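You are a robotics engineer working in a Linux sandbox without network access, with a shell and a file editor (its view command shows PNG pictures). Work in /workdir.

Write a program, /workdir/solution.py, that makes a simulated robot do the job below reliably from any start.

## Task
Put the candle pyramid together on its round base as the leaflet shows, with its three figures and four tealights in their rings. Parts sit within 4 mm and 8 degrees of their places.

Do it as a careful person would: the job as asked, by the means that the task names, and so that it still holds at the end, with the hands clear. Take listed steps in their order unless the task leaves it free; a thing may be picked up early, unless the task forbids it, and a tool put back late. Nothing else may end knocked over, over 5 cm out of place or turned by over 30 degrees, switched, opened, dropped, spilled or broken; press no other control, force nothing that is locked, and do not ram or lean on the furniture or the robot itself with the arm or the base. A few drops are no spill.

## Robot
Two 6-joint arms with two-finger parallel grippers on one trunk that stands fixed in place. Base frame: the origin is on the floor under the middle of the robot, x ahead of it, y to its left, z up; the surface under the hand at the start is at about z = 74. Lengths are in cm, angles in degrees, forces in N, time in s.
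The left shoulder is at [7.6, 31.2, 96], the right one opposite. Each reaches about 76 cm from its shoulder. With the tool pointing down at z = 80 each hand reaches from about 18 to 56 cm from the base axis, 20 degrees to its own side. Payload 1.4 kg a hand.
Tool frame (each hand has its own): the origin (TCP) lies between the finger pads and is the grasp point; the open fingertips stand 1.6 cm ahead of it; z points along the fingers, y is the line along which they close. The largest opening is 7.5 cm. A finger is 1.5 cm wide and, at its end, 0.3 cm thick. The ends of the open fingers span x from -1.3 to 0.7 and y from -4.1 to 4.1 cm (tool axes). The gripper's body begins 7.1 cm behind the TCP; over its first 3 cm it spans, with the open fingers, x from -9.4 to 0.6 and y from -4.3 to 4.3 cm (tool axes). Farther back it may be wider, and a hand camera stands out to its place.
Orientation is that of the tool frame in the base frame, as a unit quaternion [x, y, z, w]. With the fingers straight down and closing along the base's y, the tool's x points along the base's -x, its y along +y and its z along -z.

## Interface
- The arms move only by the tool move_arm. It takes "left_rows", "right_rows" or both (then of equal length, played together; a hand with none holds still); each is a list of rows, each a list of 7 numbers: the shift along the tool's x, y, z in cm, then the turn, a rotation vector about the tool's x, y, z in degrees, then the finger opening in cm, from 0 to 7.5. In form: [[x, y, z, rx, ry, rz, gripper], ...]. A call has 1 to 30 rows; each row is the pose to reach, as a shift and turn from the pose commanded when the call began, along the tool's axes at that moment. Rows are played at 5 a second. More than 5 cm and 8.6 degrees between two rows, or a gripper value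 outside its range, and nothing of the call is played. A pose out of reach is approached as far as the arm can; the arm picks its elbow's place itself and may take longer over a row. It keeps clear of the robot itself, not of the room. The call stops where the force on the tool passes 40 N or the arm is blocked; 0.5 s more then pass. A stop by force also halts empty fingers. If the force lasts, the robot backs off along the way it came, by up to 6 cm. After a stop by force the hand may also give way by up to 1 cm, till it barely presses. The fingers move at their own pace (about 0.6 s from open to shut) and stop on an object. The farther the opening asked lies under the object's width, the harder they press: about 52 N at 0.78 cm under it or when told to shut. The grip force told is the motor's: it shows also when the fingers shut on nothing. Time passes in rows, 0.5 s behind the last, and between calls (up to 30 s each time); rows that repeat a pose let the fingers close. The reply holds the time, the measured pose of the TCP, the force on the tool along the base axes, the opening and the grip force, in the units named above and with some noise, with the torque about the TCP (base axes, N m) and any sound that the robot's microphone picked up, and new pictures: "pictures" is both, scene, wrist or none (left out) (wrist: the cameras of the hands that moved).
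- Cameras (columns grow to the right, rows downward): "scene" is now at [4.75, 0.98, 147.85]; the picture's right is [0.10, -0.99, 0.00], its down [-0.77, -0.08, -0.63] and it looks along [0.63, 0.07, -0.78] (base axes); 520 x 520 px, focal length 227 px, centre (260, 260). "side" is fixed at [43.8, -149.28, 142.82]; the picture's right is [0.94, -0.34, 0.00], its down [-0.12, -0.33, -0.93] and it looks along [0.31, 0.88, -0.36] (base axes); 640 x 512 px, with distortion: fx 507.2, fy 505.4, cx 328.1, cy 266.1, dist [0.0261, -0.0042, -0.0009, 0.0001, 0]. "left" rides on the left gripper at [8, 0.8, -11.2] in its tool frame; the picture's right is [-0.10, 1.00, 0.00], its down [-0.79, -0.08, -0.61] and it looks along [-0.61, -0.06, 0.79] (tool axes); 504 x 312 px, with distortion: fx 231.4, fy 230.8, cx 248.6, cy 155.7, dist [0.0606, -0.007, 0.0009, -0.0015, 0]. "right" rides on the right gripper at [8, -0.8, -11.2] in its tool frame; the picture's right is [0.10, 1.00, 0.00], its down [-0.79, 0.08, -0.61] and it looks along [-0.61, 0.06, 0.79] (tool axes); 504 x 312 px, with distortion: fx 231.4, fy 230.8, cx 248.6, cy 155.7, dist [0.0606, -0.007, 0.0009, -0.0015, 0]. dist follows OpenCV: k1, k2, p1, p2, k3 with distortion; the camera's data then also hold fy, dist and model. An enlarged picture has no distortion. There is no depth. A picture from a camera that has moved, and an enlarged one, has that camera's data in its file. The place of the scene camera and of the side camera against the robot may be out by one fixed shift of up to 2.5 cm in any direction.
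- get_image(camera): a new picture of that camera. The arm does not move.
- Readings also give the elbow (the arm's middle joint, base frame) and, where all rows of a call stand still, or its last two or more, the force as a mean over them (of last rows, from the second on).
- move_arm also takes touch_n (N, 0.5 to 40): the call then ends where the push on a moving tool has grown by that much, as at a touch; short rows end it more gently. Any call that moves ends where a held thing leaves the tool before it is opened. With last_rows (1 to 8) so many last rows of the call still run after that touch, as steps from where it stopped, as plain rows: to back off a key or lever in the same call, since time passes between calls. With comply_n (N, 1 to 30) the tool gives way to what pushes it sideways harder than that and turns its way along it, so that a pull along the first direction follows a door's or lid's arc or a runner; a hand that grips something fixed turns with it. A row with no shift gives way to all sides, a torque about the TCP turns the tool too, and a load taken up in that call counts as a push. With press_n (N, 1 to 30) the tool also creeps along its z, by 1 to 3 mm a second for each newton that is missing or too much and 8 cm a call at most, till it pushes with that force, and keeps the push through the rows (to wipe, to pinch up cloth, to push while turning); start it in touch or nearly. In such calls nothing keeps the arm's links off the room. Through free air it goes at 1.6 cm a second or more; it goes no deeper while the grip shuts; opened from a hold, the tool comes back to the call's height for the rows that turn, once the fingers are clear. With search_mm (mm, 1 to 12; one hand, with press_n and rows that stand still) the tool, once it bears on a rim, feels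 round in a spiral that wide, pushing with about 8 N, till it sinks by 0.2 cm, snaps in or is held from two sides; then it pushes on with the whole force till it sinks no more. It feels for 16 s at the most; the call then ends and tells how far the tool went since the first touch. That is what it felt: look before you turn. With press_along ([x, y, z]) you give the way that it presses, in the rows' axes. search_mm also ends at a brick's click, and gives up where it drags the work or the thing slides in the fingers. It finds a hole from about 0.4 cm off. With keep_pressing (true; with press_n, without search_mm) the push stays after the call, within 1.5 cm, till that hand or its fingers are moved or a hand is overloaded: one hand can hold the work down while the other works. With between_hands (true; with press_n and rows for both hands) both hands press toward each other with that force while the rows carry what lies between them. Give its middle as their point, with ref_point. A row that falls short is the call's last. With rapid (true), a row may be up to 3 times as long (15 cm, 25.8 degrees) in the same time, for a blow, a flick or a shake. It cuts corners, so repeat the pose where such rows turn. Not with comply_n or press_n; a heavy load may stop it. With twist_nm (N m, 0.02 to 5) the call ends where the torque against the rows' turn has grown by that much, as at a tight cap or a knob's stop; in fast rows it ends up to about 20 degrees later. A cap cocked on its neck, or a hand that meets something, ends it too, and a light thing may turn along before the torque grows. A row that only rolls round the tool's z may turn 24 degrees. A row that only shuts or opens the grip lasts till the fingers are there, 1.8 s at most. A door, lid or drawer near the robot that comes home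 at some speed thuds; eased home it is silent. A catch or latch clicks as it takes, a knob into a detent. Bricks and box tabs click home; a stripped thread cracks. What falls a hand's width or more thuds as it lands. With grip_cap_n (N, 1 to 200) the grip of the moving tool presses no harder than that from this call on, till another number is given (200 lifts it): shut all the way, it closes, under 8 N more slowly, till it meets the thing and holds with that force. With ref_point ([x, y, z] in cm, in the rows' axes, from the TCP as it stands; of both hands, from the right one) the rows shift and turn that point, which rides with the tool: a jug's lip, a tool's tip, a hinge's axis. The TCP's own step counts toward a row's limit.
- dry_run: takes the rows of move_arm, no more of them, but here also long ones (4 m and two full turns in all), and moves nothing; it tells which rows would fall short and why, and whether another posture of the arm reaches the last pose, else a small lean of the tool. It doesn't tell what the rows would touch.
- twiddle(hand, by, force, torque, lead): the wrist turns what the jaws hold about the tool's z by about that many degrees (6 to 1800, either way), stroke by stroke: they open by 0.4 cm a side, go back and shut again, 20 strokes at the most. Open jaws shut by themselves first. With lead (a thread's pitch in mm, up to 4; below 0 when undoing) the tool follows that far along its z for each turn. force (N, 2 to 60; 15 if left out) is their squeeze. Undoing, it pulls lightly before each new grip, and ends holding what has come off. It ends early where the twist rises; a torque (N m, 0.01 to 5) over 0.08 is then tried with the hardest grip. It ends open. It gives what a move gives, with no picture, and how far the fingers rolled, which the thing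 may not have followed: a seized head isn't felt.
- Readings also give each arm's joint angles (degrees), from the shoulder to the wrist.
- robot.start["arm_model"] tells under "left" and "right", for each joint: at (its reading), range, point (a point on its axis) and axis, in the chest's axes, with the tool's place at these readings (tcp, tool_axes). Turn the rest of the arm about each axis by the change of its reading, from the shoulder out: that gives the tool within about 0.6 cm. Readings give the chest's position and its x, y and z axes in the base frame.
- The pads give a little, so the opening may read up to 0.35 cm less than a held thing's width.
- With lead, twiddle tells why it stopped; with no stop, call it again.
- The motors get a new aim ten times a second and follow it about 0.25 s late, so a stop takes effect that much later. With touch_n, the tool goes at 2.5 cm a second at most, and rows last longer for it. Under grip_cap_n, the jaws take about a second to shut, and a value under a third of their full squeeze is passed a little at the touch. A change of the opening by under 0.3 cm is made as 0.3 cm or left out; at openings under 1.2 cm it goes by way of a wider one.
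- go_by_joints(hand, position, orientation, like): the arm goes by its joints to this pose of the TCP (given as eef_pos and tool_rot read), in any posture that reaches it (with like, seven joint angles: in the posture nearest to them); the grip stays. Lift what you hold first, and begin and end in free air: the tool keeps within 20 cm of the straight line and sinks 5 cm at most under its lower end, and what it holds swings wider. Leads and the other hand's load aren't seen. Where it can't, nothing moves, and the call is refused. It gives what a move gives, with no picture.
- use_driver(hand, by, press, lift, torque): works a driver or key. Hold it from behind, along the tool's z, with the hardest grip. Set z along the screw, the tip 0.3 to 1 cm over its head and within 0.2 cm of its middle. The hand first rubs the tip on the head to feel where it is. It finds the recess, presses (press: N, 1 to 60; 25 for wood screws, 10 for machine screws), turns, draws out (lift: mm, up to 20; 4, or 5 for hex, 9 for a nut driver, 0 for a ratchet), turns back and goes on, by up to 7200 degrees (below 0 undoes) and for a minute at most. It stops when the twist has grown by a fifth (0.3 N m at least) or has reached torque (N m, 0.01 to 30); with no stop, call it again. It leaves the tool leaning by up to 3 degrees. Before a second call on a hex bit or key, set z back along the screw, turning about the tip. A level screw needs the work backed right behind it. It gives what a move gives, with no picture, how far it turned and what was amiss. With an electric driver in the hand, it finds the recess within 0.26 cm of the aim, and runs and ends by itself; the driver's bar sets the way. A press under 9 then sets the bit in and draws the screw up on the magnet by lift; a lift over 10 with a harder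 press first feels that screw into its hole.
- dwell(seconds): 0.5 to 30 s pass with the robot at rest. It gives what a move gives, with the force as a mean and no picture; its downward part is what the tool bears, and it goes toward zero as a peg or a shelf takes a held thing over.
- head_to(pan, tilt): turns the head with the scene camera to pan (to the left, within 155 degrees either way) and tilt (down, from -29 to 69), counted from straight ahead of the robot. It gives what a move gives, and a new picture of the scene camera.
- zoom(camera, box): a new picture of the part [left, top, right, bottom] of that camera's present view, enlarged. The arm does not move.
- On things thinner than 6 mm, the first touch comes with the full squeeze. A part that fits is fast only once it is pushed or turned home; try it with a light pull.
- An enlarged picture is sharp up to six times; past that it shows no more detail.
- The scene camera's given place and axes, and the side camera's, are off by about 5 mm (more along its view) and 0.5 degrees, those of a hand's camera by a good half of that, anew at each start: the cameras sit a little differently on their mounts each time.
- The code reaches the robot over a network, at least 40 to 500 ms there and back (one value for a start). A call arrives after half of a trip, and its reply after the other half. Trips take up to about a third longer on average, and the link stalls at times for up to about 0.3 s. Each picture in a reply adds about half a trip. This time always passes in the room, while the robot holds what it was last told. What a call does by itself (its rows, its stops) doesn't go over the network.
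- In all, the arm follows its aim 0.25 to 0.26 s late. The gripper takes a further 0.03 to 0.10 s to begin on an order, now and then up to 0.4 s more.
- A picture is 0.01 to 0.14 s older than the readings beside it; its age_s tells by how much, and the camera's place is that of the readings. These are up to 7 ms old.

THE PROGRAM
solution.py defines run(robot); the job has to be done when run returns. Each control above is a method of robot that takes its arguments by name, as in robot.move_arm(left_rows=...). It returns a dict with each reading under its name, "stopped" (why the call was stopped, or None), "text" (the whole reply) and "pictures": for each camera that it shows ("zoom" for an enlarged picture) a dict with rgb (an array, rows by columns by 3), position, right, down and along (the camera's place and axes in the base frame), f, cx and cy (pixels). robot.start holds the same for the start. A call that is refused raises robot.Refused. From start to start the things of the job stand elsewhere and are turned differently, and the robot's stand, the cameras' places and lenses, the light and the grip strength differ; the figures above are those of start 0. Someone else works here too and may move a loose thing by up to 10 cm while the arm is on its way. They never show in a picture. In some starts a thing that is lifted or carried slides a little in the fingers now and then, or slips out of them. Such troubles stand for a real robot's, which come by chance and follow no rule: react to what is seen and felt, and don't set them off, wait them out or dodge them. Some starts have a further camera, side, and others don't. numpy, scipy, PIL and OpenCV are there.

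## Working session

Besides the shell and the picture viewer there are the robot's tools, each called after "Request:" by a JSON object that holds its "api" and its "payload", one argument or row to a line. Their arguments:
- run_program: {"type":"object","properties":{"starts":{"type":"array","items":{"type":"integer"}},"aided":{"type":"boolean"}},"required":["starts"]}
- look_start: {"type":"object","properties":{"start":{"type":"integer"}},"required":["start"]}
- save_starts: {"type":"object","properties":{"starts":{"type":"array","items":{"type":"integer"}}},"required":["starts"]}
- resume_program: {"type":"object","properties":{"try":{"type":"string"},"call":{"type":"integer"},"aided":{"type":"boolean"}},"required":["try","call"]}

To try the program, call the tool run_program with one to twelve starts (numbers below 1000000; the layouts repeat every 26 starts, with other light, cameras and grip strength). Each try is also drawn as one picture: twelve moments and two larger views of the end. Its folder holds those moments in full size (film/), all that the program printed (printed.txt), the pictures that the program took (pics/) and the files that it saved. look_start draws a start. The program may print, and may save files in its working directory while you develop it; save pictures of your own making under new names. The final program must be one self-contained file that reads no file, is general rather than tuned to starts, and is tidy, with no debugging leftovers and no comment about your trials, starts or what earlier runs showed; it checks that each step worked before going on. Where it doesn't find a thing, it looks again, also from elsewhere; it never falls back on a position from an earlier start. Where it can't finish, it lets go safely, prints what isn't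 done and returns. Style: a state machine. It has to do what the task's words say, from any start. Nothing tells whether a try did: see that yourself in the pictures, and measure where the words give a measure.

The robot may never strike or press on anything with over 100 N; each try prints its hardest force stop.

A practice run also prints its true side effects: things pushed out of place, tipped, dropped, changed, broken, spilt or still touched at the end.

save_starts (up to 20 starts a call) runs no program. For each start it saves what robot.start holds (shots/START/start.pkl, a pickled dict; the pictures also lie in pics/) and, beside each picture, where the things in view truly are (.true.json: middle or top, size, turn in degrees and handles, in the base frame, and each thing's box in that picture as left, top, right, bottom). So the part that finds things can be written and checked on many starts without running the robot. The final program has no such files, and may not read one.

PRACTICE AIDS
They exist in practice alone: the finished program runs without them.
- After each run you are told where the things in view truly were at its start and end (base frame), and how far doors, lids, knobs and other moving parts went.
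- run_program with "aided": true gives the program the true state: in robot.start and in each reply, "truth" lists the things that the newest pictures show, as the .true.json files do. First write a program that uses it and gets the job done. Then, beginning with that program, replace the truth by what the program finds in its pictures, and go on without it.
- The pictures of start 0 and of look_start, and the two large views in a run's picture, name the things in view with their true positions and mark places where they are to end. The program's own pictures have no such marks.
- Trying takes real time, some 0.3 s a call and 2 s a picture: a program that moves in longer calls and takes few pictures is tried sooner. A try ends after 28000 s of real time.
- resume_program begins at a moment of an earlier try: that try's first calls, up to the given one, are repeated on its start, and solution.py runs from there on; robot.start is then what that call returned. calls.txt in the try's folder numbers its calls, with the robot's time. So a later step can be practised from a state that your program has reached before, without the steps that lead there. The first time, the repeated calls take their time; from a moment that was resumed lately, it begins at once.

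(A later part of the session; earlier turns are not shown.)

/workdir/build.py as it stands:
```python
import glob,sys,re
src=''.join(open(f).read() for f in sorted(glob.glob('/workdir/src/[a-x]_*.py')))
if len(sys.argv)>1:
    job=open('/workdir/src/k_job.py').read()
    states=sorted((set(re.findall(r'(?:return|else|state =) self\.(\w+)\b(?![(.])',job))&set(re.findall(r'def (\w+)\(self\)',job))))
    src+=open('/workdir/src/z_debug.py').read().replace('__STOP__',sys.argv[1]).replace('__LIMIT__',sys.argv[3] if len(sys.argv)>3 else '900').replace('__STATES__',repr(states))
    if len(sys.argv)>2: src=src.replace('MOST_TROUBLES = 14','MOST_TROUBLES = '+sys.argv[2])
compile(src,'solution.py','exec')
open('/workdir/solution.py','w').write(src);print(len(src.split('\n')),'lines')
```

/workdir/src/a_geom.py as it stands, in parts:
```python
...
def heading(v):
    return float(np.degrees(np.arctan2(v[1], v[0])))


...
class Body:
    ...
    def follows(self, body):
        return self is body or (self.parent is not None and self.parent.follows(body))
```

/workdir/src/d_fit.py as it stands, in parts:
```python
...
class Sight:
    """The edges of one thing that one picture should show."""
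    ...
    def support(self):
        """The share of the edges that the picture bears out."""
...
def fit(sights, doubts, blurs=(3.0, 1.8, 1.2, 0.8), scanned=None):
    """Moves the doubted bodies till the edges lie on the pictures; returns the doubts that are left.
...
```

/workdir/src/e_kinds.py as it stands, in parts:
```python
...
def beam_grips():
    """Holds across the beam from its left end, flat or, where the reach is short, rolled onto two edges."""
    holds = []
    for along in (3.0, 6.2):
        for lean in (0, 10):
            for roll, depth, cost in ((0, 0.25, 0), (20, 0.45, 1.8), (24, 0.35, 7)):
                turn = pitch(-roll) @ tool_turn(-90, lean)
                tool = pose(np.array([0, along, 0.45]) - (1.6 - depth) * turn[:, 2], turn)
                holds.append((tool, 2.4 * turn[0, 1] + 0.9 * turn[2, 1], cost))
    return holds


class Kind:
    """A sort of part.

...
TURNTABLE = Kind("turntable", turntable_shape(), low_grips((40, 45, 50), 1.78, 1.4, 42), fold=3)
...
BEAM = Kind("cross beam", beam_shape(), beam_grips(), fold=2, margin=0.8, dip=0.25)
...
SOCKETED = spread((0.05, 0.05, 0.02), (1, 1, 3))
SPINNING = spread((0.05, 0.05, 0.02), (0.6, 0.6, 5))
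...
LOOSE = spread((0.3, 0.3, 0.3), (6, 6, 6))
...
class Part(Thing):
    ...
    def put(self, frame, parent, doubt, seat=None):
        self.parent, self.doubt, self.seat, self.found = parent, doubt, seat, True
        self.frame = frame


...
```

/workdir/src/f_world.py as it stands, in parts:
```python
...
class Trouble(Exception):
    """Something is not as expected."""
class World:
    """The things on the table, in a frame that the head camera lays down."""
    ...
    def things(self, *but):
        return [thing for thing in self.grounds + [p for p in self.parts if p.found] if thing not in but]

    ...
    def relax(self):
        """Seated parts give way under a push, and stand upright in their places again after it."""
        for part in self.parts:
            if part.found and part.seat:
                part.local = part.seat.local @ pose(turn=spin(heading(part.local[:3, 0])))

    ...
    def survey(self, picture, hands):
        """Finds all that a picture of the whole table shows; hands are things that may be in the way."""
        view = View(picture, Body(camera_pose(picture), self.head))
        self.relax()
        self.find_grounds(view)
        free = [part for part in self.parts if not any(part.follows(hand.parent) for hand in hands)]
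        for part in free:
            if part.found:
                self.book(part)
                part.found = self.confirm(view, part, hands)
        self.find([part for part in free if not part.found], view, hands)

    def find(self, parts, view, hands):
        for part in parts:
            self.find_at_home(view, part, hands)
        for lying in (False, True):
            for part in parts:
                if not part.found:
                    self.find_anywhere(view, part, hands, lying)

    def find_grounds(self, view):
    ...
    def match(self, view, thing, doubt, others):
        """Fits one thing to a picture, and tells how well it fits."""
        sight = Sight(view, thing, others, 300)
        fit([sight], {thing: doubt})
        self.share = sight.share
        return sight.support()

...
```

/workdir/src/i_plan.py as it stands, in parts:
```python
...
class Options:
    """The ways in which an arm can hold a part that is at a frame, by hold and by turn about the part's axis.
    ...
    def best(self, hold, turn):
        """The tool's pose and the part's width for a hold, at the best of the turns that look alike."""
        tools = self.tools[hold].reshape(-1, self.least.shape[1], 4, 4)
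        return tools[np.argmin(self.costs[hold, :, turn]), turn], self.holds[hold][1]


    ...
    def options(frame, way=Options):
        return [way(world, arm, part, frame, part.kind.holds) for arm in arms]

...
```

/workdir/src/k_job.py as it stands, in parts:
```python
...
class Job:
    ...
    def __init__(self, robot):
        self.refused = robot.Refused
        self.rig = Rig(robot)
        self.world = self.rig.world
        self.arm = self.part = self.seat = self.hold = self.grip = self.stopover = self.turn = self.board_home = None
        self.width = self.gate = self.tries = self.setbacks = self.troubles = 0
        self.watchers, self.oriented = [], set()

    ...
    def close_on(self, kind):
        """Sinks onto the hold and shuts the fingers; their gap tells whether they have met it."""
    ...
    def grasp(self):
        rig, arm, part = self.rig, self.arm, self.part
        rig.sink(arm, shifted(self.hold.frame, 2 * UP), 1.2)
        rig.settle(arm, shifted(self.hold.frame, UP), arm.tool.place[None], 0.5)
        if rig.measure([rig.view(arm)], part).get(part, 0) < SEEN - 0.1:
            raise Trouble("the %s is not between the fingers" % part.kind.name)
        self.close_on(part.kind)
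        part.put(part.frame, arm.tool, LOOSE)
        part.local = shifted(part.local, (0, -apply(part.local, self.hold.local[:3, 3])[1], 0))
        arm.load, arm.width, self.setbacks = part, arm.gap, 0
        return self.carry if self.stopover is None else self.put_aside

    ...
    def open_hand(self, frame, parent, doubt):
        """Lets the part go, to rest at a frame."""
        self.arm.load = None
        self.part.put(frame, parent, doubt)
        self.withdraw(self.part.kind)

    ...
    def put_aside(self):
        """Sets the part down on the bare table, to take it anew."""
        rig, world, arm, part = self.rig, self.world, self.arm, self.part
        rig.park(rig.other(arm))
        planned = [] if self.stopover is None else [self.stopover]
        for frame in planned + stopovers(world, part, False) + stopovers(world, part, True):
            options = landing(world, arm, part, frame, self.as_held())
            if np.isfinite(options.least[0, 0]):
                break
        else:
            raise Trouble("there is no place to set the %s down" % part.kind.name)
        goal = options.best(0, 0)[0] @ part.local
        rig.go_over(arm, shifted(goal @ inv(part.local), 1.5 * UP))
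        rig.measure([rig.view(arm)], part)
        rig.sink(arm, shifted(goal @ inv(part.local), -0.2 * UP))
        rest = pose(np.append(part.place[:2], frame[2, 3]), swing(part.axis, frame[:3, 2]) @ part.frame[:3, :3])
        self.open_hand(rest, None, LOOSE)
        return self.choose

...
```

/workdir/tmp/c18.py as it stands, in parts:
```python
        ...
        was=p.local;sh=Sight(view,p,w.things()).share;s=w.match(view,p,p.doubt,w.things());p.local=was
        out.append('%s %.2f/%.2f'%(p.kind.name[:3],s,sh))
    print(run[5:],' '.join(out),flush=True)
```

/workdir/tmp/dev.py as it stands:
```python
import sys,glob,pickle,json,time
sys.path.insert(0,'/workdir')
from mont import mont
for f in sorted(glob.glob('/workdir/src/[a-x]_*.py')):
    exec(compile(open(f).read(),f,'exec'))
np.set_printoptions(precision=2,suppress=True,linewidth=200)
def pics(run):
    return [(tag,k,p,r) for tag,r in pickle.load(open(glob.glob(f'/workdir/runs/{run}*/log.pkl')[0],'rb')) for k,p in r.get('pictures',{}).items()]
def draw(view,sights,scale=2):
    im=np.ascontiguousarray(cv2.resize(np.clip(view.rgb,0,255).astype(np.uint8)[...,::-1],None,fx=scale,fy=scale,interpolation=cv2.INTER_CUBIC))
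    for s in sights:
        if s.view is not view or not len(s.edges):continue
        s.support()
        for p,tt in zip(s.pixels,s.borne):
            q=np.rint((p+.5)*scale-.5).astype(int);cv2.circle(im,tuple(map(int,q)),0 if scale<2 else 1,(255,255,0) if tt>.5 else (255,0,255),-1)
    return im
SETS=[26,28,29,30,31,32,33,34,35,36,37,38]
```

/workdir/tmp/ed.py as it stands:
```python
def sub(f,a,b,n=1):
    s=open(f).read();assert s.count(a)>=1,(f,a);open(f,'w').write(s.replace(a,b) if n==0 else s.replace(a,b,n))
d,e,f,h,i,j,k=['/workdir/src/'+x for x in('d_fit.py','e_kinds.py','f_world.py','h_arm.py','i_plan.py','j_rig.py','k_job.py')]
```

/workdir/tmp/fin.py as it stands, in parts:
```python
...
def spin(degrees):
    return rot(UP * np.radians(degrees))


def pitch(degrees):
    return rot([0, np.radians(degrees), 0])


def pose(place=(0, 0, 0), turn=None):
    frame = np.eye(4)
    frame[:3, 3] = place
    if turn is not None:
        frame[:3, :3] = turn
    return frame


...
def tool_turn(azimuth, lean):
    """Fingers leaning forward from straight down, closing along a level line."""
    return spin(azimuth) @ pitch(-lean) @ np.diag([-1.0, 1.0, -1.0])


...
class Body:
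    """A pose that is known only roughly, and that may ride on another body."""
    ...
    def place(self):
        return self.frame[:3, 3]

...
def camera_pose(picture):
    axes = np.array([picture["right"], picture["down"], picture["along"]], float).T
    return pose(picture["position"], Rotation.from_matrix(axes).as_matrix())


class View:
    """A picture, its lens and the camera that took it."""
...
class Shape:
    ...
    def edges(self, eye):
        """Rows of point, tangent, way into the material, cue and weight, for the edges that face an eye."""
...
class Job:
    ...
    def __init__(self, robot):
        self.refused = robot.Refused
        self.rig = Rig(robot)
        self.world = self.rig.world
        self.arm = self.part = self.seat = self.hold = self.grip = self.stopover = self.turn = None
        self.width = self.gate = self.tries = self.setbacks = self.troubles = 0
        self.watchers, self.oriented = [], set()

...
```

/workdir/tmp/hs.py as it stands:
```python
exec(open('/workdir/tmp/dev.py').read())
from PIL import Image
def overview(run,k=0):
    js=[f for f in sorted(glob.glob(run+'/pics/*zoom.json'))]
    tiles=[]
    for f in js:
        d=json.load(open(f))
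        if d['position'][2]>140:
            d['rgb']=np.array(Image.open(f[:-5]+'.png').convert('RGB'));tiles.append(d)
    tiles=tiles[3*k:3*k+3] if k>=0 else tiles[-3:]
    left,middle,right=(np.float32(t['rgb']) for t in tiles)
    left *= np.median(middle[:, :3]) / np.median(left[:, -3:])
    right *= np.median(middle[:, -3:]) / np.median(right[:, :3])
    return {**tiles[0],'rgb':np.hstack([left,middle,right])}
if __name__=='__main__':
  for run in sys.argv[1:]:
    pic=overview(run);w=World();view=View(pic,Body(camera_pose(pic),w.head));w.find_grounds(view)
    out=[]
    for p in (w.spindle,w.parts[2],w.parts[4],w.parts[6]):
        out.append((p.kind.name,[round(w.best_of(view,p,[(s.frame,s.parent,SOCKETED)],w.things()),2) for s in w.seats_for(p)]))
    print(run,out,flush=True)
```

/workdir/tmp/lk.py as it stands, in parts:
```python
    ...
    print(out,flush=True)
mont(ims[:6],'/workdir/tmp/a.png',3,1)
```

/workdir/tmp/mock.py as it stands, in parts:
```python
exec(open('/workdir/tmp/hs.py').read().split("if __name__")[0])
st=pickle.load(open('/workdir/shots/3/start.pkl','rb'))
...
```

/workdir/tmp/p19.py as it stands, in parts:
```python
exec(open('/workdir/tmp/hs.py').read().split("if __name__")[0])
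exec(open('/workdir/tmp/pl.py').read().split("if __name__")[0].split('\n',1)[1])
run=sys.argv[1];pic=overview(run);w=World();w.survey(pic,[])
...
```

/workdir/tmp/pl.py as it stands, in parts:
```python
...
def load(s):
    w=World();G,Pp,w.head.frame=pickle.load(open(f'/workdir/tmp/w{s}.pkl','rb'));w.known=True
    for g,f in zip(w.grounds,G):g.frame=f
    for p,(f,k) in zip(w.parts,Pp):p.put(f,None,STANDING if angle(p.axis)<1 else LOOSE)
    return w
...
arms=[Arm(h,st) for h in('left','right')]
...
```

```bash
cd /workdir && cat > tmp/e1.py <<'E'
exec(open('/workdir/tmp/ed.py').read())
sub(e,'''    """Holds across the beam from its left end, flat or, where the reach is short, rolled onto two edges."""
    holds = []
    for along in (3.0, 6.2):
        for lean in (0, 10):
            for roll, depth, cost in ((0, 0.25, 0), (20, 0.45, 1.8), (24, 0.35, 7)):
                turn = pitch(-roll) @ tool_turn(-90, lean)
                tool = pose(np.array([0, along, 0.45]) - (1.6 - depth) * turn[:, 2], turn)
                holds.append((tool, 2.4 * turn[0, 1] + 0.9 * turn[2, 1], cost))
    return holds
''','''    """Holds across the beam from its left end, flat or, where the reach is short, rolled onto two edges.

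    Rolled fingers keep away from the middle, where the spindle has to come through.
    """
    holds = []
    for roll, depth, cost in ((0, 0.25, 0), (20, 0.45, 1.8), (24, 0.35, 7)):
        for along in (6.2, 6.9 if roll else 3.0):
            for lean in (0, 10):
                turn = pitch(-roll) @ tool_turn(-90, lean)
                tool = pose(np.array([0, along, 0.45]) - (1.6 - depth) * turn[:, 2], turn)
                holds.append((tool, 2.4 * turn[0, 1] + 0.9 * turn[2, 1], cost + (along > 6.5)))
    return holds
''')
sub(k,'''self.stopover = self.turn = self.board_home = None
''','''self.turn = None
        self.origin = self.stopover = self.board_home = None
''')
sub(k,'''        self.close_on(part.kind)
        part.put(''','''        self.close_on(part.kind)
        self.origin = Body(part.local, part.parent)
        part.put(''')
sub(k,'''"""Sets the part down on the bare table, to take it anew."""''','''"""Sets the part down on the bare table, or else where it came from, to take it anew."""''')
sub(k,'''            if np.isfinite(options.least[0, 0]):
                break
        else:
            raise Trouble("there is no place to set the %s down" % part.kind.name)
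        goal = options.best(0, 0)[0] @ part.local
''','''            if np.isfinite(options.least[0, 0]):
                goal, parent = options.best(0, 0)[0] @ part.local, None
                break
        else:
            frame, goal, parent = self.origin.frame, self.origin.frame, self.origin.parent
''')
sub(k,"self.open_hand(rest, None, LOOSE)","self.open_hand(rest, parent, LOOSE)")
E
python tmp/e1.py && python build.py && cat > tmp/pb.py <<'E'
exec(open('/workdir/tmp/hs.py').read().split("if __name__")[0])
exec(open('/workdir/tmp/pl.py').read().split("if __name__")[0].split('\n',1)[1])
for run,true in eval(sys.argv[1]):
    pic=overview(run);w=World();w.survey(pic,[])
    for a in arms:a.error[12:14]=w.base.place[:2]-np.array(true)
    for seat in w.seats[:11]:
        p=next(p for p in w.parts if p.kind is seat.kind and not p.seat);p.put(seat.frame,seat.parent,SOCKETED,seat)
    p=w.parts[4];a=arms[0]
    print(run,p.place,'\n here',Options(w,a,p,p.frame,BEAM.holds).least.ravel().round(1),'\n seat',Options(w,a,p,w.seats[11].frame,BEAM.holds).least.ravel().round(1),flush=True)
E
(OMP_NUM_THREADS=1 timeout 100 python tmp/pb.py "[('runs/022_start22',(52.2,13.3)),('runs/022_start21',(53.3,13.8))]" > tmp/o1 2>&1 &  OMP_NUM_THREADS=1 timeout 100 python tmp/pb.py "[('runs/022_start23',(54.7,3.0))]" > tmp/o2 2>&1; wait); cat tmp/o1 tmp/o2; head -3 runs/020_start13/printed.txt; ls runs/020_start13
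```

```text
1860 lines
runs/022_start22 [65.36 34.7  75.8 ] 
 here [inf inf inf inf 3.7 5.8 4.3 inf 5.6 6.1 6.1 6.7] 
 seat [1.1 0.8 1.4 0.8 2.  2.  2.7 2.7 4.4 4.5 5.1 5.2]
runs/022_start21 [65.52 34.83 75.8 ] 
 here [inf inf inf inf 4.5 inf 5.4 inf 5.6 6.4 6.1 7. ] 
 seat [1.9 1.  2.2 1.3 2.  2.  2.7 2.7 4.4 4.5 5.1 5.2]
runs/022_start23 [65.58 26.72 75.8 ] 
 here [inf inf inf inf 5.3 inf inf inf 5.6 6.2 6.1 6.8] 
 seat [inf inf inf inf 2.  2.  2.7 2.7 4.4 4.4 5.1 5.2]
The tealight is in its place.
The tealight is in its place.
The tealight is in its place.
calls.txt
film
film.png
pics
printed.txt
solution.py
```

```bash
cd /workdir && cat tmp/hs.py | head -20; sed -i 's/w.base.place\[:2\]-np.array(true)/(w.base.place[:2]-np.array(true) if true else (-.7,0))/' tmp/pb.py; cat > tmp/sv.py <<'E'
exec(open('/workdir/tmp/hs.py').read().split("if __name__")[0])
import json
from PIL import Image
run='runs/022_start22'
def ov(n):
    tiles=[]
    for k in (1,2,3):
        j=json.load(open(f'{run}/pics/{n+k}_zoom.json'));j['rgb']=np.array(Image.open(f'{run}/pics/{n+k}_zoom.png').convert('RGB'));tiles.append(j)
    left, middle, right = (np.float32(tile["rgb"]) for tile in tiles)
    left *= np.median(middle[:, :3]) / np.median(left[:, -3:])
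    right *= np.median(middle[:, -3:]) / np.median(right[:, :3])
    return {**tiles[0], "rgb": np.hstack([left, middle, right])}
w=World();w.survey(overview(run),[])
for seat in w.seats[:11]:
    p=next(p for p in w.parts if p.kind is seat.kind and not p.seat);p.put(seat.frame,seat.parent,SPINNING if p.kind is TURNTABLE else SOCKETED,seat)
w.turntable.local=w.turntable.local@pose(turn=spin(-4))
for n in (521,612,701,705,729):
    pic=ov(n);view=View(pic,Body(camera_pose(pic),w.head));w.find_grounds(view);o=[]
    for p in w.parts:
        if p.seat:
            was=p.local;s=w.match(view,p,p.doubt,w.things());o.append('%s %.2f/%.2f'%(p.kind.name[:3],s,w.share));p.local=was
    print(n,*o,flush=True)
Image.fromarray(np.uint8(np.clip(pic['rgb'],0,255))).save('tmp/a.png')
E
(OMP_NUM_THREADS=1 timeout 100 python tmp/pb.py "[('runs/020_start13',0)]" > tmp/o1 2>&1 &  OMP_NUM_THREADS=1 timeout 100 python tmp/sv.py > tmp/o2 2>&1; wait); cat tmp/o1 tmp/o2
```

```text
exec(open('/workdir/tmp/dev.py').read())
from PIL import Image
def overview(run,k=0):
    js=[f for f in sorted(glob.glob(run+'/pics/*zoom.json'))]
    tiles=[]
    for f in js:
        d=json.load(open(f))
        if d['position'][2]>140:
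            d['rgb']=np.array(Image.open(f[:-5]+'.png').convert('RGB'));tiles.append(d)
    tiles=tiles[3*k:3*k+3] if k>=0 else tiles[-3:]
    left,middle,right=(np.float32(t['rgb']) for t in tiles)
    left *= np.median(middle[:, :3]) / np.median(left[:, -3:])
    right *= np.median(middle[:, -3:]) / np.median(right[:, :3])
    return {**tiles[0],'rgb':np.hstack([left,middle,right])}
if __name__=='__main__':
  for run in sys.argv[1:]:
    pic=overview(run);w=World();view=View(pic,Body(camera_pose(pic),w.head));w.find_grounds(view)
    out=[]
    for p in (w.spindle,w.parts[2],w.parts[4],w.parts[6]):
        out.append((p.kind.name,[round(w.best_of(view,p,[(s.frame,s.parent,SOCKETED)],w.things()),2) for s in w.seats_for(p)]))
runs/020_start13 [64.73 20.26 75.81] 
 here [inf inf inf inf 3.2 3.5 3.6 4.  5.5 6.  6.  6.5] 
 seat [inf inf inf inf 2.  1.9 2.6 2.6 4.4 4.4 5.1 5.1]
521 spi 0.88/0.43 tur 0.93/0.71 pil 0.94/0.66 pil 0.88/0.68 tea 0.94/0.63 tea 0.94/0.57 tea 0.89/0.82 tea 0.91/0.82 sno 0.66/0.49 fir 0.55/0.62 fir 0.76/0.62
612 spi 0.87/0.42 tur 0.94/0.71 pil 0.93/0.66 pil 0.88/0.67 tea 0.94/0.63 tea 0.93/0.58 tea 0.91/0.82 tea 0.95/0.82 sno 0.67/0.49 fir 0.80/0.62 fir 0.77/0.61
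701 spi 0.84/0.42 tur 0.94/0.70 pil 0.94/0.67 pil 0.89/0.67 tea 0.96/0.63 tea 0.93/0.57 tea 0.92/0.82 tea 0.87/0.82 sno 0.67/0.49 fir 0.80/0.62 fir 0.79/0.62
705 spi 0.85/0.43 tur 0.95/0.70 pil 0.94/0.67 pil 0.89/0.68 tea 0.97/0.63 tea 0.92/0.58 tea 0.94/0.82 tea 0.90/0.82 sno 0.68/0.49 fir 0.79/0.62 fir 0.79/0.62
729 spi 0.87/0.43 tur 0.94/0.70 pil 0.94/0.67 pil 0.88/0.68 tea 0.96/0.63 tea 0.93/0.58 tea 0.92/0.82 tea 0.89/0.82 sno 0.68/0.49 fir 0.80/0.62 fir 0.78/0.62
```

```bash
cd /workdir && cat src/d_fit.py | sed -n 75,139p; grep -n "def follows" -A4 src/a_geom.py; cat > tmp/e2.py <<'E'
exec(open('/workdir/tmp/ed.py').read())
sub(f,'''        self.find_grounds(view)
        free =''','''        self.find_grounds(view)
        if self.turntable.found and self.turntable.seat:
            self.follow_turntable(view, hands)
        free =''')
sub(f,'''    def find(self, parts, view, hands):''','''    def follow_turntable(self, view, hands):
        """The turntable spins at a touch; finds how it stands now, by its nests and its figures."""
        others, was, fits = self.things() + hands, self.turntable.local, []
        for turn in (0, -10, 10, -20, 20):
            self.turntable.local = was @ pose(turn=spin(turn))
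            sights = [Sight(view, thing, others, 300) for thing in self.things() if thing.follows(self.turntable)]
            fit(sights, {self.turntable: SPINNING})
            self.relax()
            fits.append((np.mean([sight.support() for sight in sights]) + 0.03 * (turn == 0), self.turntable.local))
        self.turntable.local = max(fits, key=lambda each: each[0])[1]

    def find(self, parts, view, hands):''')
E
python tmp/e2.py && python build.py && python - <<'E'
s=open('/workdir/tmp/sv.py').read().split("w.turntable.local=w")[0]
s+='''
import time
l0=w.turntable.local
for n,t in ((521,0),(729,-4),(729,4),(729,-14),(729,15)):
    w.turntable.local=l0@pose(turn=spin(t))
    pic=ov(n);view=View(pic,Body(camera_pose(pic),w.head));w.find_grounds(view)
    def sup():
        o=[]
        for p in w.parts[-3:]:
            was=p.local;o.append(round(w.match(view,p,p.doubt,w.things()),2));p.local=was
        return o
    a=sup();t0=time.time();w.follow_turntable(view,[])
    print(n,t,a,round(heading(w.turntable.local[:3,0]),1),sup(),round(time.time()-t0,1),flush=True)
'''
open('/workdir/tmp/sv2.py','w').write(s)
E
cat tmp/dev.py | head; OMP_NUM_THREADS=1 timeout 100 python tmp/sv2.py
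```

```text
        for cue in np.unique(self.cue):
            these = self.cue == cue
            seen[these] = self.view.evidence(cue, step)[ways[these, None], rows[these], columns[these]]
        return self.weight @ np.where((columns == spots[..., 0]) & (rows == spots[..., 1]), seen / 255, 0.3)


def scan(sights, body, doubt, tries=2500):
    """Tries a body all over its doubt and leaves it where the pictures agree best."""
    sights = [s for s in sights if len(s.edges) and s.flow(body).any()]
    root, coarse = np.linalg.cholesky(doubt), np.inf
    for _ in range(4 if sights else 0):
        for sight in sights:
            sight.project()
        flows = [s.flow(body) @ root for s in sights]
        mean = sum(np.einsum("n,npa,npb->ab", s.weight, f, f) for s, f in zip(sights, flows))
        values, axes = np.linalg.eigh(mean / sum(s.weight.sum() for s in sights))
        reach = 2.8 * np.sqrt(np.maximum(values, 1e-9))
        if reach.max() < 4:
            break
        step = next((s for s in (2, 4, 6, 10, 16) if np.prod(2 * (reach // s) + 1) < 2 * tries), 26)
        if step >= coarse:
            break
        coarse, span = step, np.minimum(reach // step, (1, 1, 2, 3, 6, 6) if step == 26 else 99)
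        grid = np.stack(np.meshgrid(*[np.arange(-n, n + 1) * step / r for n, r in zip(span, reach)]), -1).reshape(-1, 6)
        grid = grid[np.linalg.norm(grid, axis=1) <= 1]
        score = sum(s.score(np.swapaxes(f @ (2.8 * axes @ grid.T), 1, 2), step) for s, f in zip(sights, flows))
        best = grid[np.argmax(score * (1 - 0.12 * np.sum(grid ** 2, 1)))]
        body.frame = moved(body.frame, 2.8 * root @ axes @ best)
        root = root @ axes * np.minimum(1.5 * step / reach, 1)
        if step <= 4:
            break


def fit(sights, doubts, blurs=(3.0, 1.8, 1.2, 0.8), scanned=None):
    """Moves the doubted bodies till the edges lie on the pictures; returns the doubts that are left.

    The scanned bodies, all if none are named, are first looked for all over their doubt.
    """
    bodies = list(doubts)
    before = [Body(body.local, body.parent) for body in bodies]
    for body in bodies if scanned is None else scanned:
        scan(sights, body, doubts[body])
    prior = block_diag(*[np.linalg.inv(doubts[body]) for body in bodies])
    information, total = prior, np.hstack([offset(was.frame, body.frame) for was, body in zip(before, bodies)])
    for level, blur in enumerate(blurs):
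        for sight in sights:
            sight.sample() if level == 1 else sight.project()
        seen = [s for s in sights if len(s.edges)]
        if not seen:
            break
        places, strength = map(np.vstack, zip(*[s.search(3 * blur + 1) for s in seen]))
        slope = np.vstack([np.hstack([np.einsum("np,npk->nk", s.normal, s.flow(b)) for b in bodies]) for s in seen])
        weight = np.hstack([s.weight for s in seen]) / (2 * blur) ** 2
        step = np.zeros(len(prior))
        for _ in range(8):
            gaps = places - (slope @ step)[:, None]
            odds = strength * np.exp(-0.5 * (gaps / blur) ** 2)
            trust = weight / (odds.sum(1) + 0.15)
            information = prior + slope.T @ (slope * (trust * odds.sum(1))[:, None])
            step += 1.4 * np.linalg.solve(information, slope.T @ (trust * np.sum(odds * gaps, 1)) - prior @ (total + step))
        for body, six in zip(bodies, step.reshape(-1, 6)):
            body.frame = moved(body.frame, six)
        total += step
    left = np.linalg.inv(information)
    return {body: left[6 * k:6 * k + 6, 6 * k:6 * k + 6] for k, body in enumerate(bodies)}
140:    def follows(self, body):
141-        return self is body or (self.parent is not None and self.parent.follows(body))
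1873 lines
import sys,glob,pickle,json,time
sys.path.insert(0,'/workdir')
from mont import mont
for f in sorted(glob.glob('/workdir/src/[a-x]_*.py')):
    exec(compile(open(f).read(),f,'exec'))
np.set_printoptions(precision=2,suppress=True,linewidth=200)
def pics(run):
    return [(tag,k,p,r) for tag,r in pickle.load(open(glob.glob(f'/workdir/runs/{run}*/log.pkl')[0],'rb')) for k,p in r.get('pictures',{}).items()]
def draw(view,sights,scale=2):
    im=np.ascontiguousarray(cv2.resize(np.clip(view.rgb,0,255).astype(np.uint8)[...,::-1],None,fx=scale,fy=scale,interpolation=cv2.INTER_CUBIC))
521 0 [0.65, 0.75, 0.76] 2.5 [0.64, 0.76, 0.79] 0.4
729 -4 [0.68, 0.8, 0.78] -4.9 [0.69, 0.8, 0.76] 0.4
729 4 [0.44, 0.76, 0.39] -4.9 [0.68, 0.8, 0.76] 0.6
729 -14 [0.69, 0.39, 0.31] -4.9 [0.69, 0.8, 0.76] 0.5
729 15 [0.29, 0.12, 0.17] -4.9 [0.68, 0.8, 0.76] 0.4
```

Request:
{"api": "run_program", "payload": {
  "starts": [24,25,48,44]
}}

```text
start 24: the program ran to its end; ended at 965 s after 514 calls; force stops 0; side effects: none; picture: runs/023_start24/film.png
truly, at the start (base frame, cm): round pyramid base middle [51.7, 13.2, 75.5], turned -90.0 degrees; pyramid spindle middle [60.0, 29.0, 81.7], turned -90.0 degrees; turned pyramid pillar middle [54.0, 29.0, 79.9], turned -90.0 degrees; turned pyramid pillar middle [48.0, 29.0, 79.9], turned -90.0 degrees; red cross beam middle [66.3, 37.0, 76.2], turned -90.0 degrees; white pyramid turntable middle [55.7, 41.5, 76.7], turned -90.0 degrees; turned snowman figure middle [52.0, 33.5, 77.6], turned -81.0 degrees; turned fir figure middle [37.0, 42.3, 76.6], turned -143.0 degrees; turned fir figure middle [47.9, 35.2, 77.6], turned 87.0 degrees; wooden fan wheel middle [59.7, -14.5, 77.6], turned -90.0 degrees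; red pyramid tealight middle [43.0, -5.8, 75.8], turned -90.0 degrees; red pyramid tealight middle [43.0, -13.0, 75.8], turned -90.0 degrees; red pyramid tealight middle [46.5, -20.7, 75.8], turned -87.0 degrees; red pyramid tealight middle [50.0, -5.8, 75.8], turned -90.0 degrees; pillar board middle [54.5, 37.0, 75.2], turned -90.0 degrees; fan wheel board middle [54.5, -13.0, 75.2], turned -90.0 degrees
truly, at the end (base frame, cm): round pyramid base middle [51.7, 13.2, 75.5], turned -90.0 degrees; pyramid spindle middle [51.8, 13.2, 82.5], turned -112.0 degrees; turned pyramid pillar middle [51.8, 5.6, 80.7], turned -113.0 degrees; turned pyramid pillar middle [51.8, 20.8, 80.7], turned -97.0 degrees; red cross beam middle [51.8, 13.2, 84.9], turned -90.0 degrees; white pyramid turntable middle [51.8, 13.2, 79.3], turned -83.0 degrees; turned snowman figure middle [48.4, 12.8, 80.9], turned -29.0 degrees; turned fir figure middle [53.2, 16.5, 80.9], turned -160.0 degrees; turned fir figure middle [53.9, 10.4, 80.9], turned 90.0 degrees; wooden fan wheel middle [51.8, 13.2, 90.0], turned -44.0 degrees; red pyramid tealight middle [57.6, 18.9, 76.6], turned -53.0 degrees; red pyramid tealight middle [46.0, 19.0, 76.6], turned -61.0 degrees; red pyramid tealight middle [46.0, 7.4, 76.6], turned -57.0 degrees; red pyramid tealight middle [57.6, 7.3, 76.6], turned -75.0 degrees
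The tealight is in its place.
The tealight is in its place.
The tealight is in its place.
The tealight is in its place.
The spindle is in its place.
The turntable is in its place.
The fir is in its place.
Trouble: there is no free way for the left arm.
The fir is in its place.
The snowman is in its place.
The pillar is in its place.
The pillar is in its place.
The cross beam is in its place.
The fan wheel is in its place.

start 25: the program ran to its end; ended at 1052 s after 575 calls; force stops 0; side effects: none; picture: runs/023_start25/film.png
truly, at the start (base frame, cm): round pyramid base middle [53.1, 3.0, 75.5], turned -90.0 degrees; pyramid spindle middle [60.0, 19.0, 81.7], turned -90.0 degrees; turned pyramid pillar middle [54.0, 19.0, 79.9], turned -90.0 degrees; turned pyramid pillar middle [48.0, 19.0, 79.9], turned -90.0 degrees; red cross beam middle [66.3, 27.0, 76.2], turned -90.0 degrees; white pyramid turntable middle [55.7, 31.5, 76.7], turned -90.0 degrees; turned snowman figure middle [47.9, 26.3, 77.6], turned 146.0 degrees; turned fir figure middle [50.3, 40.0, 76.6], turned -54.0 degrees; turned fir figure middle [43.3, 24.0, 77.6], turned -90.0 degrees; wooden fan wheel middle [59.7, -24.5, 77.6], turned -90.0 degrees; red pyramid tealight middle [43.0, -15.8, 75.8], turned -90.0 degrees; red pyramid tealight middle [43.0, -23.0, 75.8], turned -90.0 degrees; red pyramid tealight middle [37.9, -36.1, 74.8], turned 128.0 degrees; red pyramid tealight middle [50.0, -15.8, 75.8], turned -90.0 degrees; fan wheel board middle [54.5, -23.0, 75.2], turned -90.0 degrees; pillar board middle [54.5, 27.0, 75.2], turned -90.0 degrees
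truly, at the end (base frame, cm): round pyramid base middle [53.1, 3.0, 75.5], turned -90.0 degrees; pyramid spindle middle [53.2, 3.0, 82.5], turned -105.0 degrees; turned pyramid pillar middle [53.1, 10.6, 80.7], turned -91.0 degrees; turned pyramid pillar middle [53.2, -4.6, 80.7], turned -107.0 degrees; red cross beam middle [53.2, 3.0, 84.9], turned -90.0 degrees; white pyramid turntable middle [53.1, 3.0, 79.3], turned -79.0 degrees; turned snowman figure middle [49.7, 2.3, 80.9], turned 164.0 degrees; turned fir figure middle [54.3, 6.3, 80.9], turned 155.0 degrees; turned fir figure middle [55.4, 0.4, 80.9], turned -53.0 degrees; wooden fan wheel middle [53.2, 3.0, 90.0], turned -42.0 degrees; red pyramid tealight middle [59.0, 8.9, 76.6], turned -58.0 degrees; red pyramid tealight middle [59.0, -2.7, 76.6], turned -67.0 degrees; red pyramid tealight middle [47.4, -2.7, 76.6], turned 150.0 degrees; red pyramid tealight middle [47.4, 8.8, 76.6], turned -67.0 degrees
The tealight is in its place.
The tealight is in its place.
The tealight is in its place.
The tealight is in its place.
The spindle is in its place.
The turntable is in its place.
The fir is in its place.
Trouble: something on the table has been moved.
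The fir is in its place.
The snowman is in its place.
The pillar is in its place.
The pillar is in its place.
The cross beam is in its place.
The fan wheel is in its place.

start 48: the program ran to its end; ended at 976 s after 524 calls; force stops 0; side effects: none; picture: runs/023_start48/film.png
truly, at the start (base frame, cm): round pyramid base middle [52.2, 13.3, 75.5], turned -89.0 degrees; pyramid spindle middle [59.5, 28.8, 81.7], turned -91.0 degrees; turned pyramid pillar middle [53.5, 29.0, 79.9], turned -91.0 degrees; turned pyramid pillar middle [47.5, 29.1, 79.9], turned -91.0 degrees; red cross beam middle [66.0, 36.7, 76.2], turned -91.0 degrees; white pyramid turntable middle [55.5, 41.4, 76.7], turned -91.0 degrees; turned snowman figure middle [45.7, 39.4, 77.6], turned -179.0 degrees; turned fir figure middle [42.3, 52.3, 76.6], turned 123.0 degrees; turned fir figure middle [45.3, 43.7, 77.6], turned -56.0 degrees; wooden fan wheel middle [60.9, -20.3, 77.6], turned 172.0 degrees; red pyramid tealight middle [43.0, -5.8, 75.8], turned -90.0 degrees; red pyramid tealight middle [43.0, -13.0, 75.8], turned -90.0 degrees; red pyramid tealight middle [39.8, -20.5, 75.7], turned 107.0 degrees; red pyramid tealight middle [59.5, -4.9, 75.8], turned -104.0 degrees; fan wheel board middle [54.5, -13.0, 75.2], turned -90.0 degrees; pillar board middle [54.2, 37.0, 75.2], turned -91.0 degrees
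truly, at the end (base frame, cm): round pyramid base middle [52.2, 13.3, 75.5], turned -89.0 degrees; pyramid spindle middle [52.2, 13.3, 82.5], turned -120.0 degrees; turned pyramid pillar middle [52.3, 5.7, 80.7], turned -112.0 degrees; turned pyramid pillar middle [52.1, 20.9, 80.7], turned -98.0 degrees; red cross beam middle [52.2, 13.3, 84.9], turned -89.0 degrees; white pyramid turntable middle [52.2, 13.3, 79.3], turned -93.0 degrees; turned snowman figure middle [48.7, 13.4, 80.9], turned 164.0 degrees; turned fir figure middle [53.8, 10.2, 80.9], turned 80.0 degrees; turned fir figure middle [54.1, 16.2, 80.9], turned -163.0 degrees; wooden fan wheel middle [52.3, 13.3, 90.0], turned -136.0 degrees; red pyramid tealight middle [57.9, 19.2, 76.6], turned -52.0 degrees; red pyramid tealight middle [58.2, 7.6, 76.6], turned -66.0 degrees; red pyramid tealight middle [46.4, 19.1, 76.6], turned 128.0 degrees; red pyramid tealight middle [46.5, 7.4, 76.6], turned -81.0 degrees
truly, parts that move: brown shipping carton left bottom flap turns from 90 (shut) to 0 (open) degrees: 0 at the start, 0 to 0 on the way, 0 at the end; brown shipping carton back bottom flap turns from 90 (shut) to 0 (open) degrees: 0 at the start, 0 to 0 on the way, 0 at the end
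The tealight is in its place.
The tealight is in its place.
The tealight is in its place.
The tealight is in its place.
The spindle is in its place.
The turntable is in its place.
The fir is in its place.
The fir is in its place.
The snowman is in its place.
The pillar is in its place.
The pillar is in its place.
The cross beam is in its place.
The fan wheel is in its place.

start 44: the program ran to its end; ended at 953 s after 537 calls; force stops 0; side effects: none; picture: runs/023_start44/film.png
truly, at the start (base frame, cm): round pyramid base middle [52.6, 12.7, 75.5], turned -87.0 degrees; pyramid spindle middle [60.3, 28.7, 81.7], turned -90.0 degrees; turned pyramid pillar middle [54.3, 28.8, 79.9], turned -90.0 degrees; turned pyramid pillar middle [48.3, 28.8, 79.9], turned -90.0 degrees; red cross beam middle [66.6, 36.7, 76.2], turned -90.0 degrees; white pyramid turntable middle [56.0, 41.2, 76.7], turned -90.0 degrees; turned snowman figure middle [49.3, 33.1, 77.6], turned 16.0 degrees; turned fir figure middle [46.6, 50.0, 76.6], turned 144.0 degrees; turned fir figure middle [43.6, 33.8, 77.6], turned -90.0 degrees; wooden fan wheel middle [59.7, -17.5, 77.7], turned 4.0 degrees; red pyramid tealight middle [43.0, -5.8, 75.8], turned -90.0 degrees; red pyramid tealight middle [43.0, -13.0, 75.8], turned -90.0 degrees; red pyramid tealight middle [38.5, -23.4, 75.3], turned 83.0 degrees; red pyramid tealight middle [50.0, -5.8, 75.8], turned -90.0 degrees; pillar board middle [54.8, 36.7, 75.2], turned -90.0 degrees; fan wheel board middle [54.5, -13.0, 75.2], turned -90.0 degrees
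truly, at the end (base frame, cm): round pyramid base middle [52.6, 12.7, 75.5], turned -87.0 degrees; pyramid spindle middle [52.5, 12.7, 82.5], turned -111.0 degrees; turned pyramid pillar middle [52.2, 20.3, 80.7], turned -103.0 degrees; turned pyramid pillar middle [52.9, 5.1, 80.7], turned -110.0 degrees; red cross beam middle [52.5, 12.7, 84.9], turned -87.0 degrees; white pyramid turntable middle [52.6, 12.7, 79.3], turned -82.0 degrees; turned snowman figure middle [49.2, 12.3, 80.9], turned 53.0 degrees; turned fir figure middle [53.9, 16.0, 80.9], turned 56.0 degrees; turned fir figure middle [54.7, 10.0, 80.9], turned -97.0 degrees; wooden fan wheel middle [52.6, 12.7, 90.0], turned 49.0 degrees; red pyramid tealight middle [58.2, 18.8, 76.6], turned -59.0 degrees; red pyramid tealight middle [46.5, 18.3, 76.6], turned -57.0 degrees; red pyramid tealight middle [47.1, 6.7, 76.6], turned 110.0 degrees; red pyramid tealight middle [58.7, 7.1, 76.6], turned -73.0 degrees
The tealight is in its place.
The tealight is in its place.
The tealight is in its place.
The tealight is in its place.
The spindle is in its place.
The turntable is in its place.
Trouble: the fir or its seat does not show where it should.
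Trouble: something on the table has been moved.
The fir is in its place.
The snowman is in its place.
The pillar is in its place.
The pillar is in its place.
The cross beam is in its place.
The fan wheel is in its place.
```

```bash
cd /workdir && cp solution.py old/final_v7.py && cp -r src old/src7
```

```text
(no output)
```

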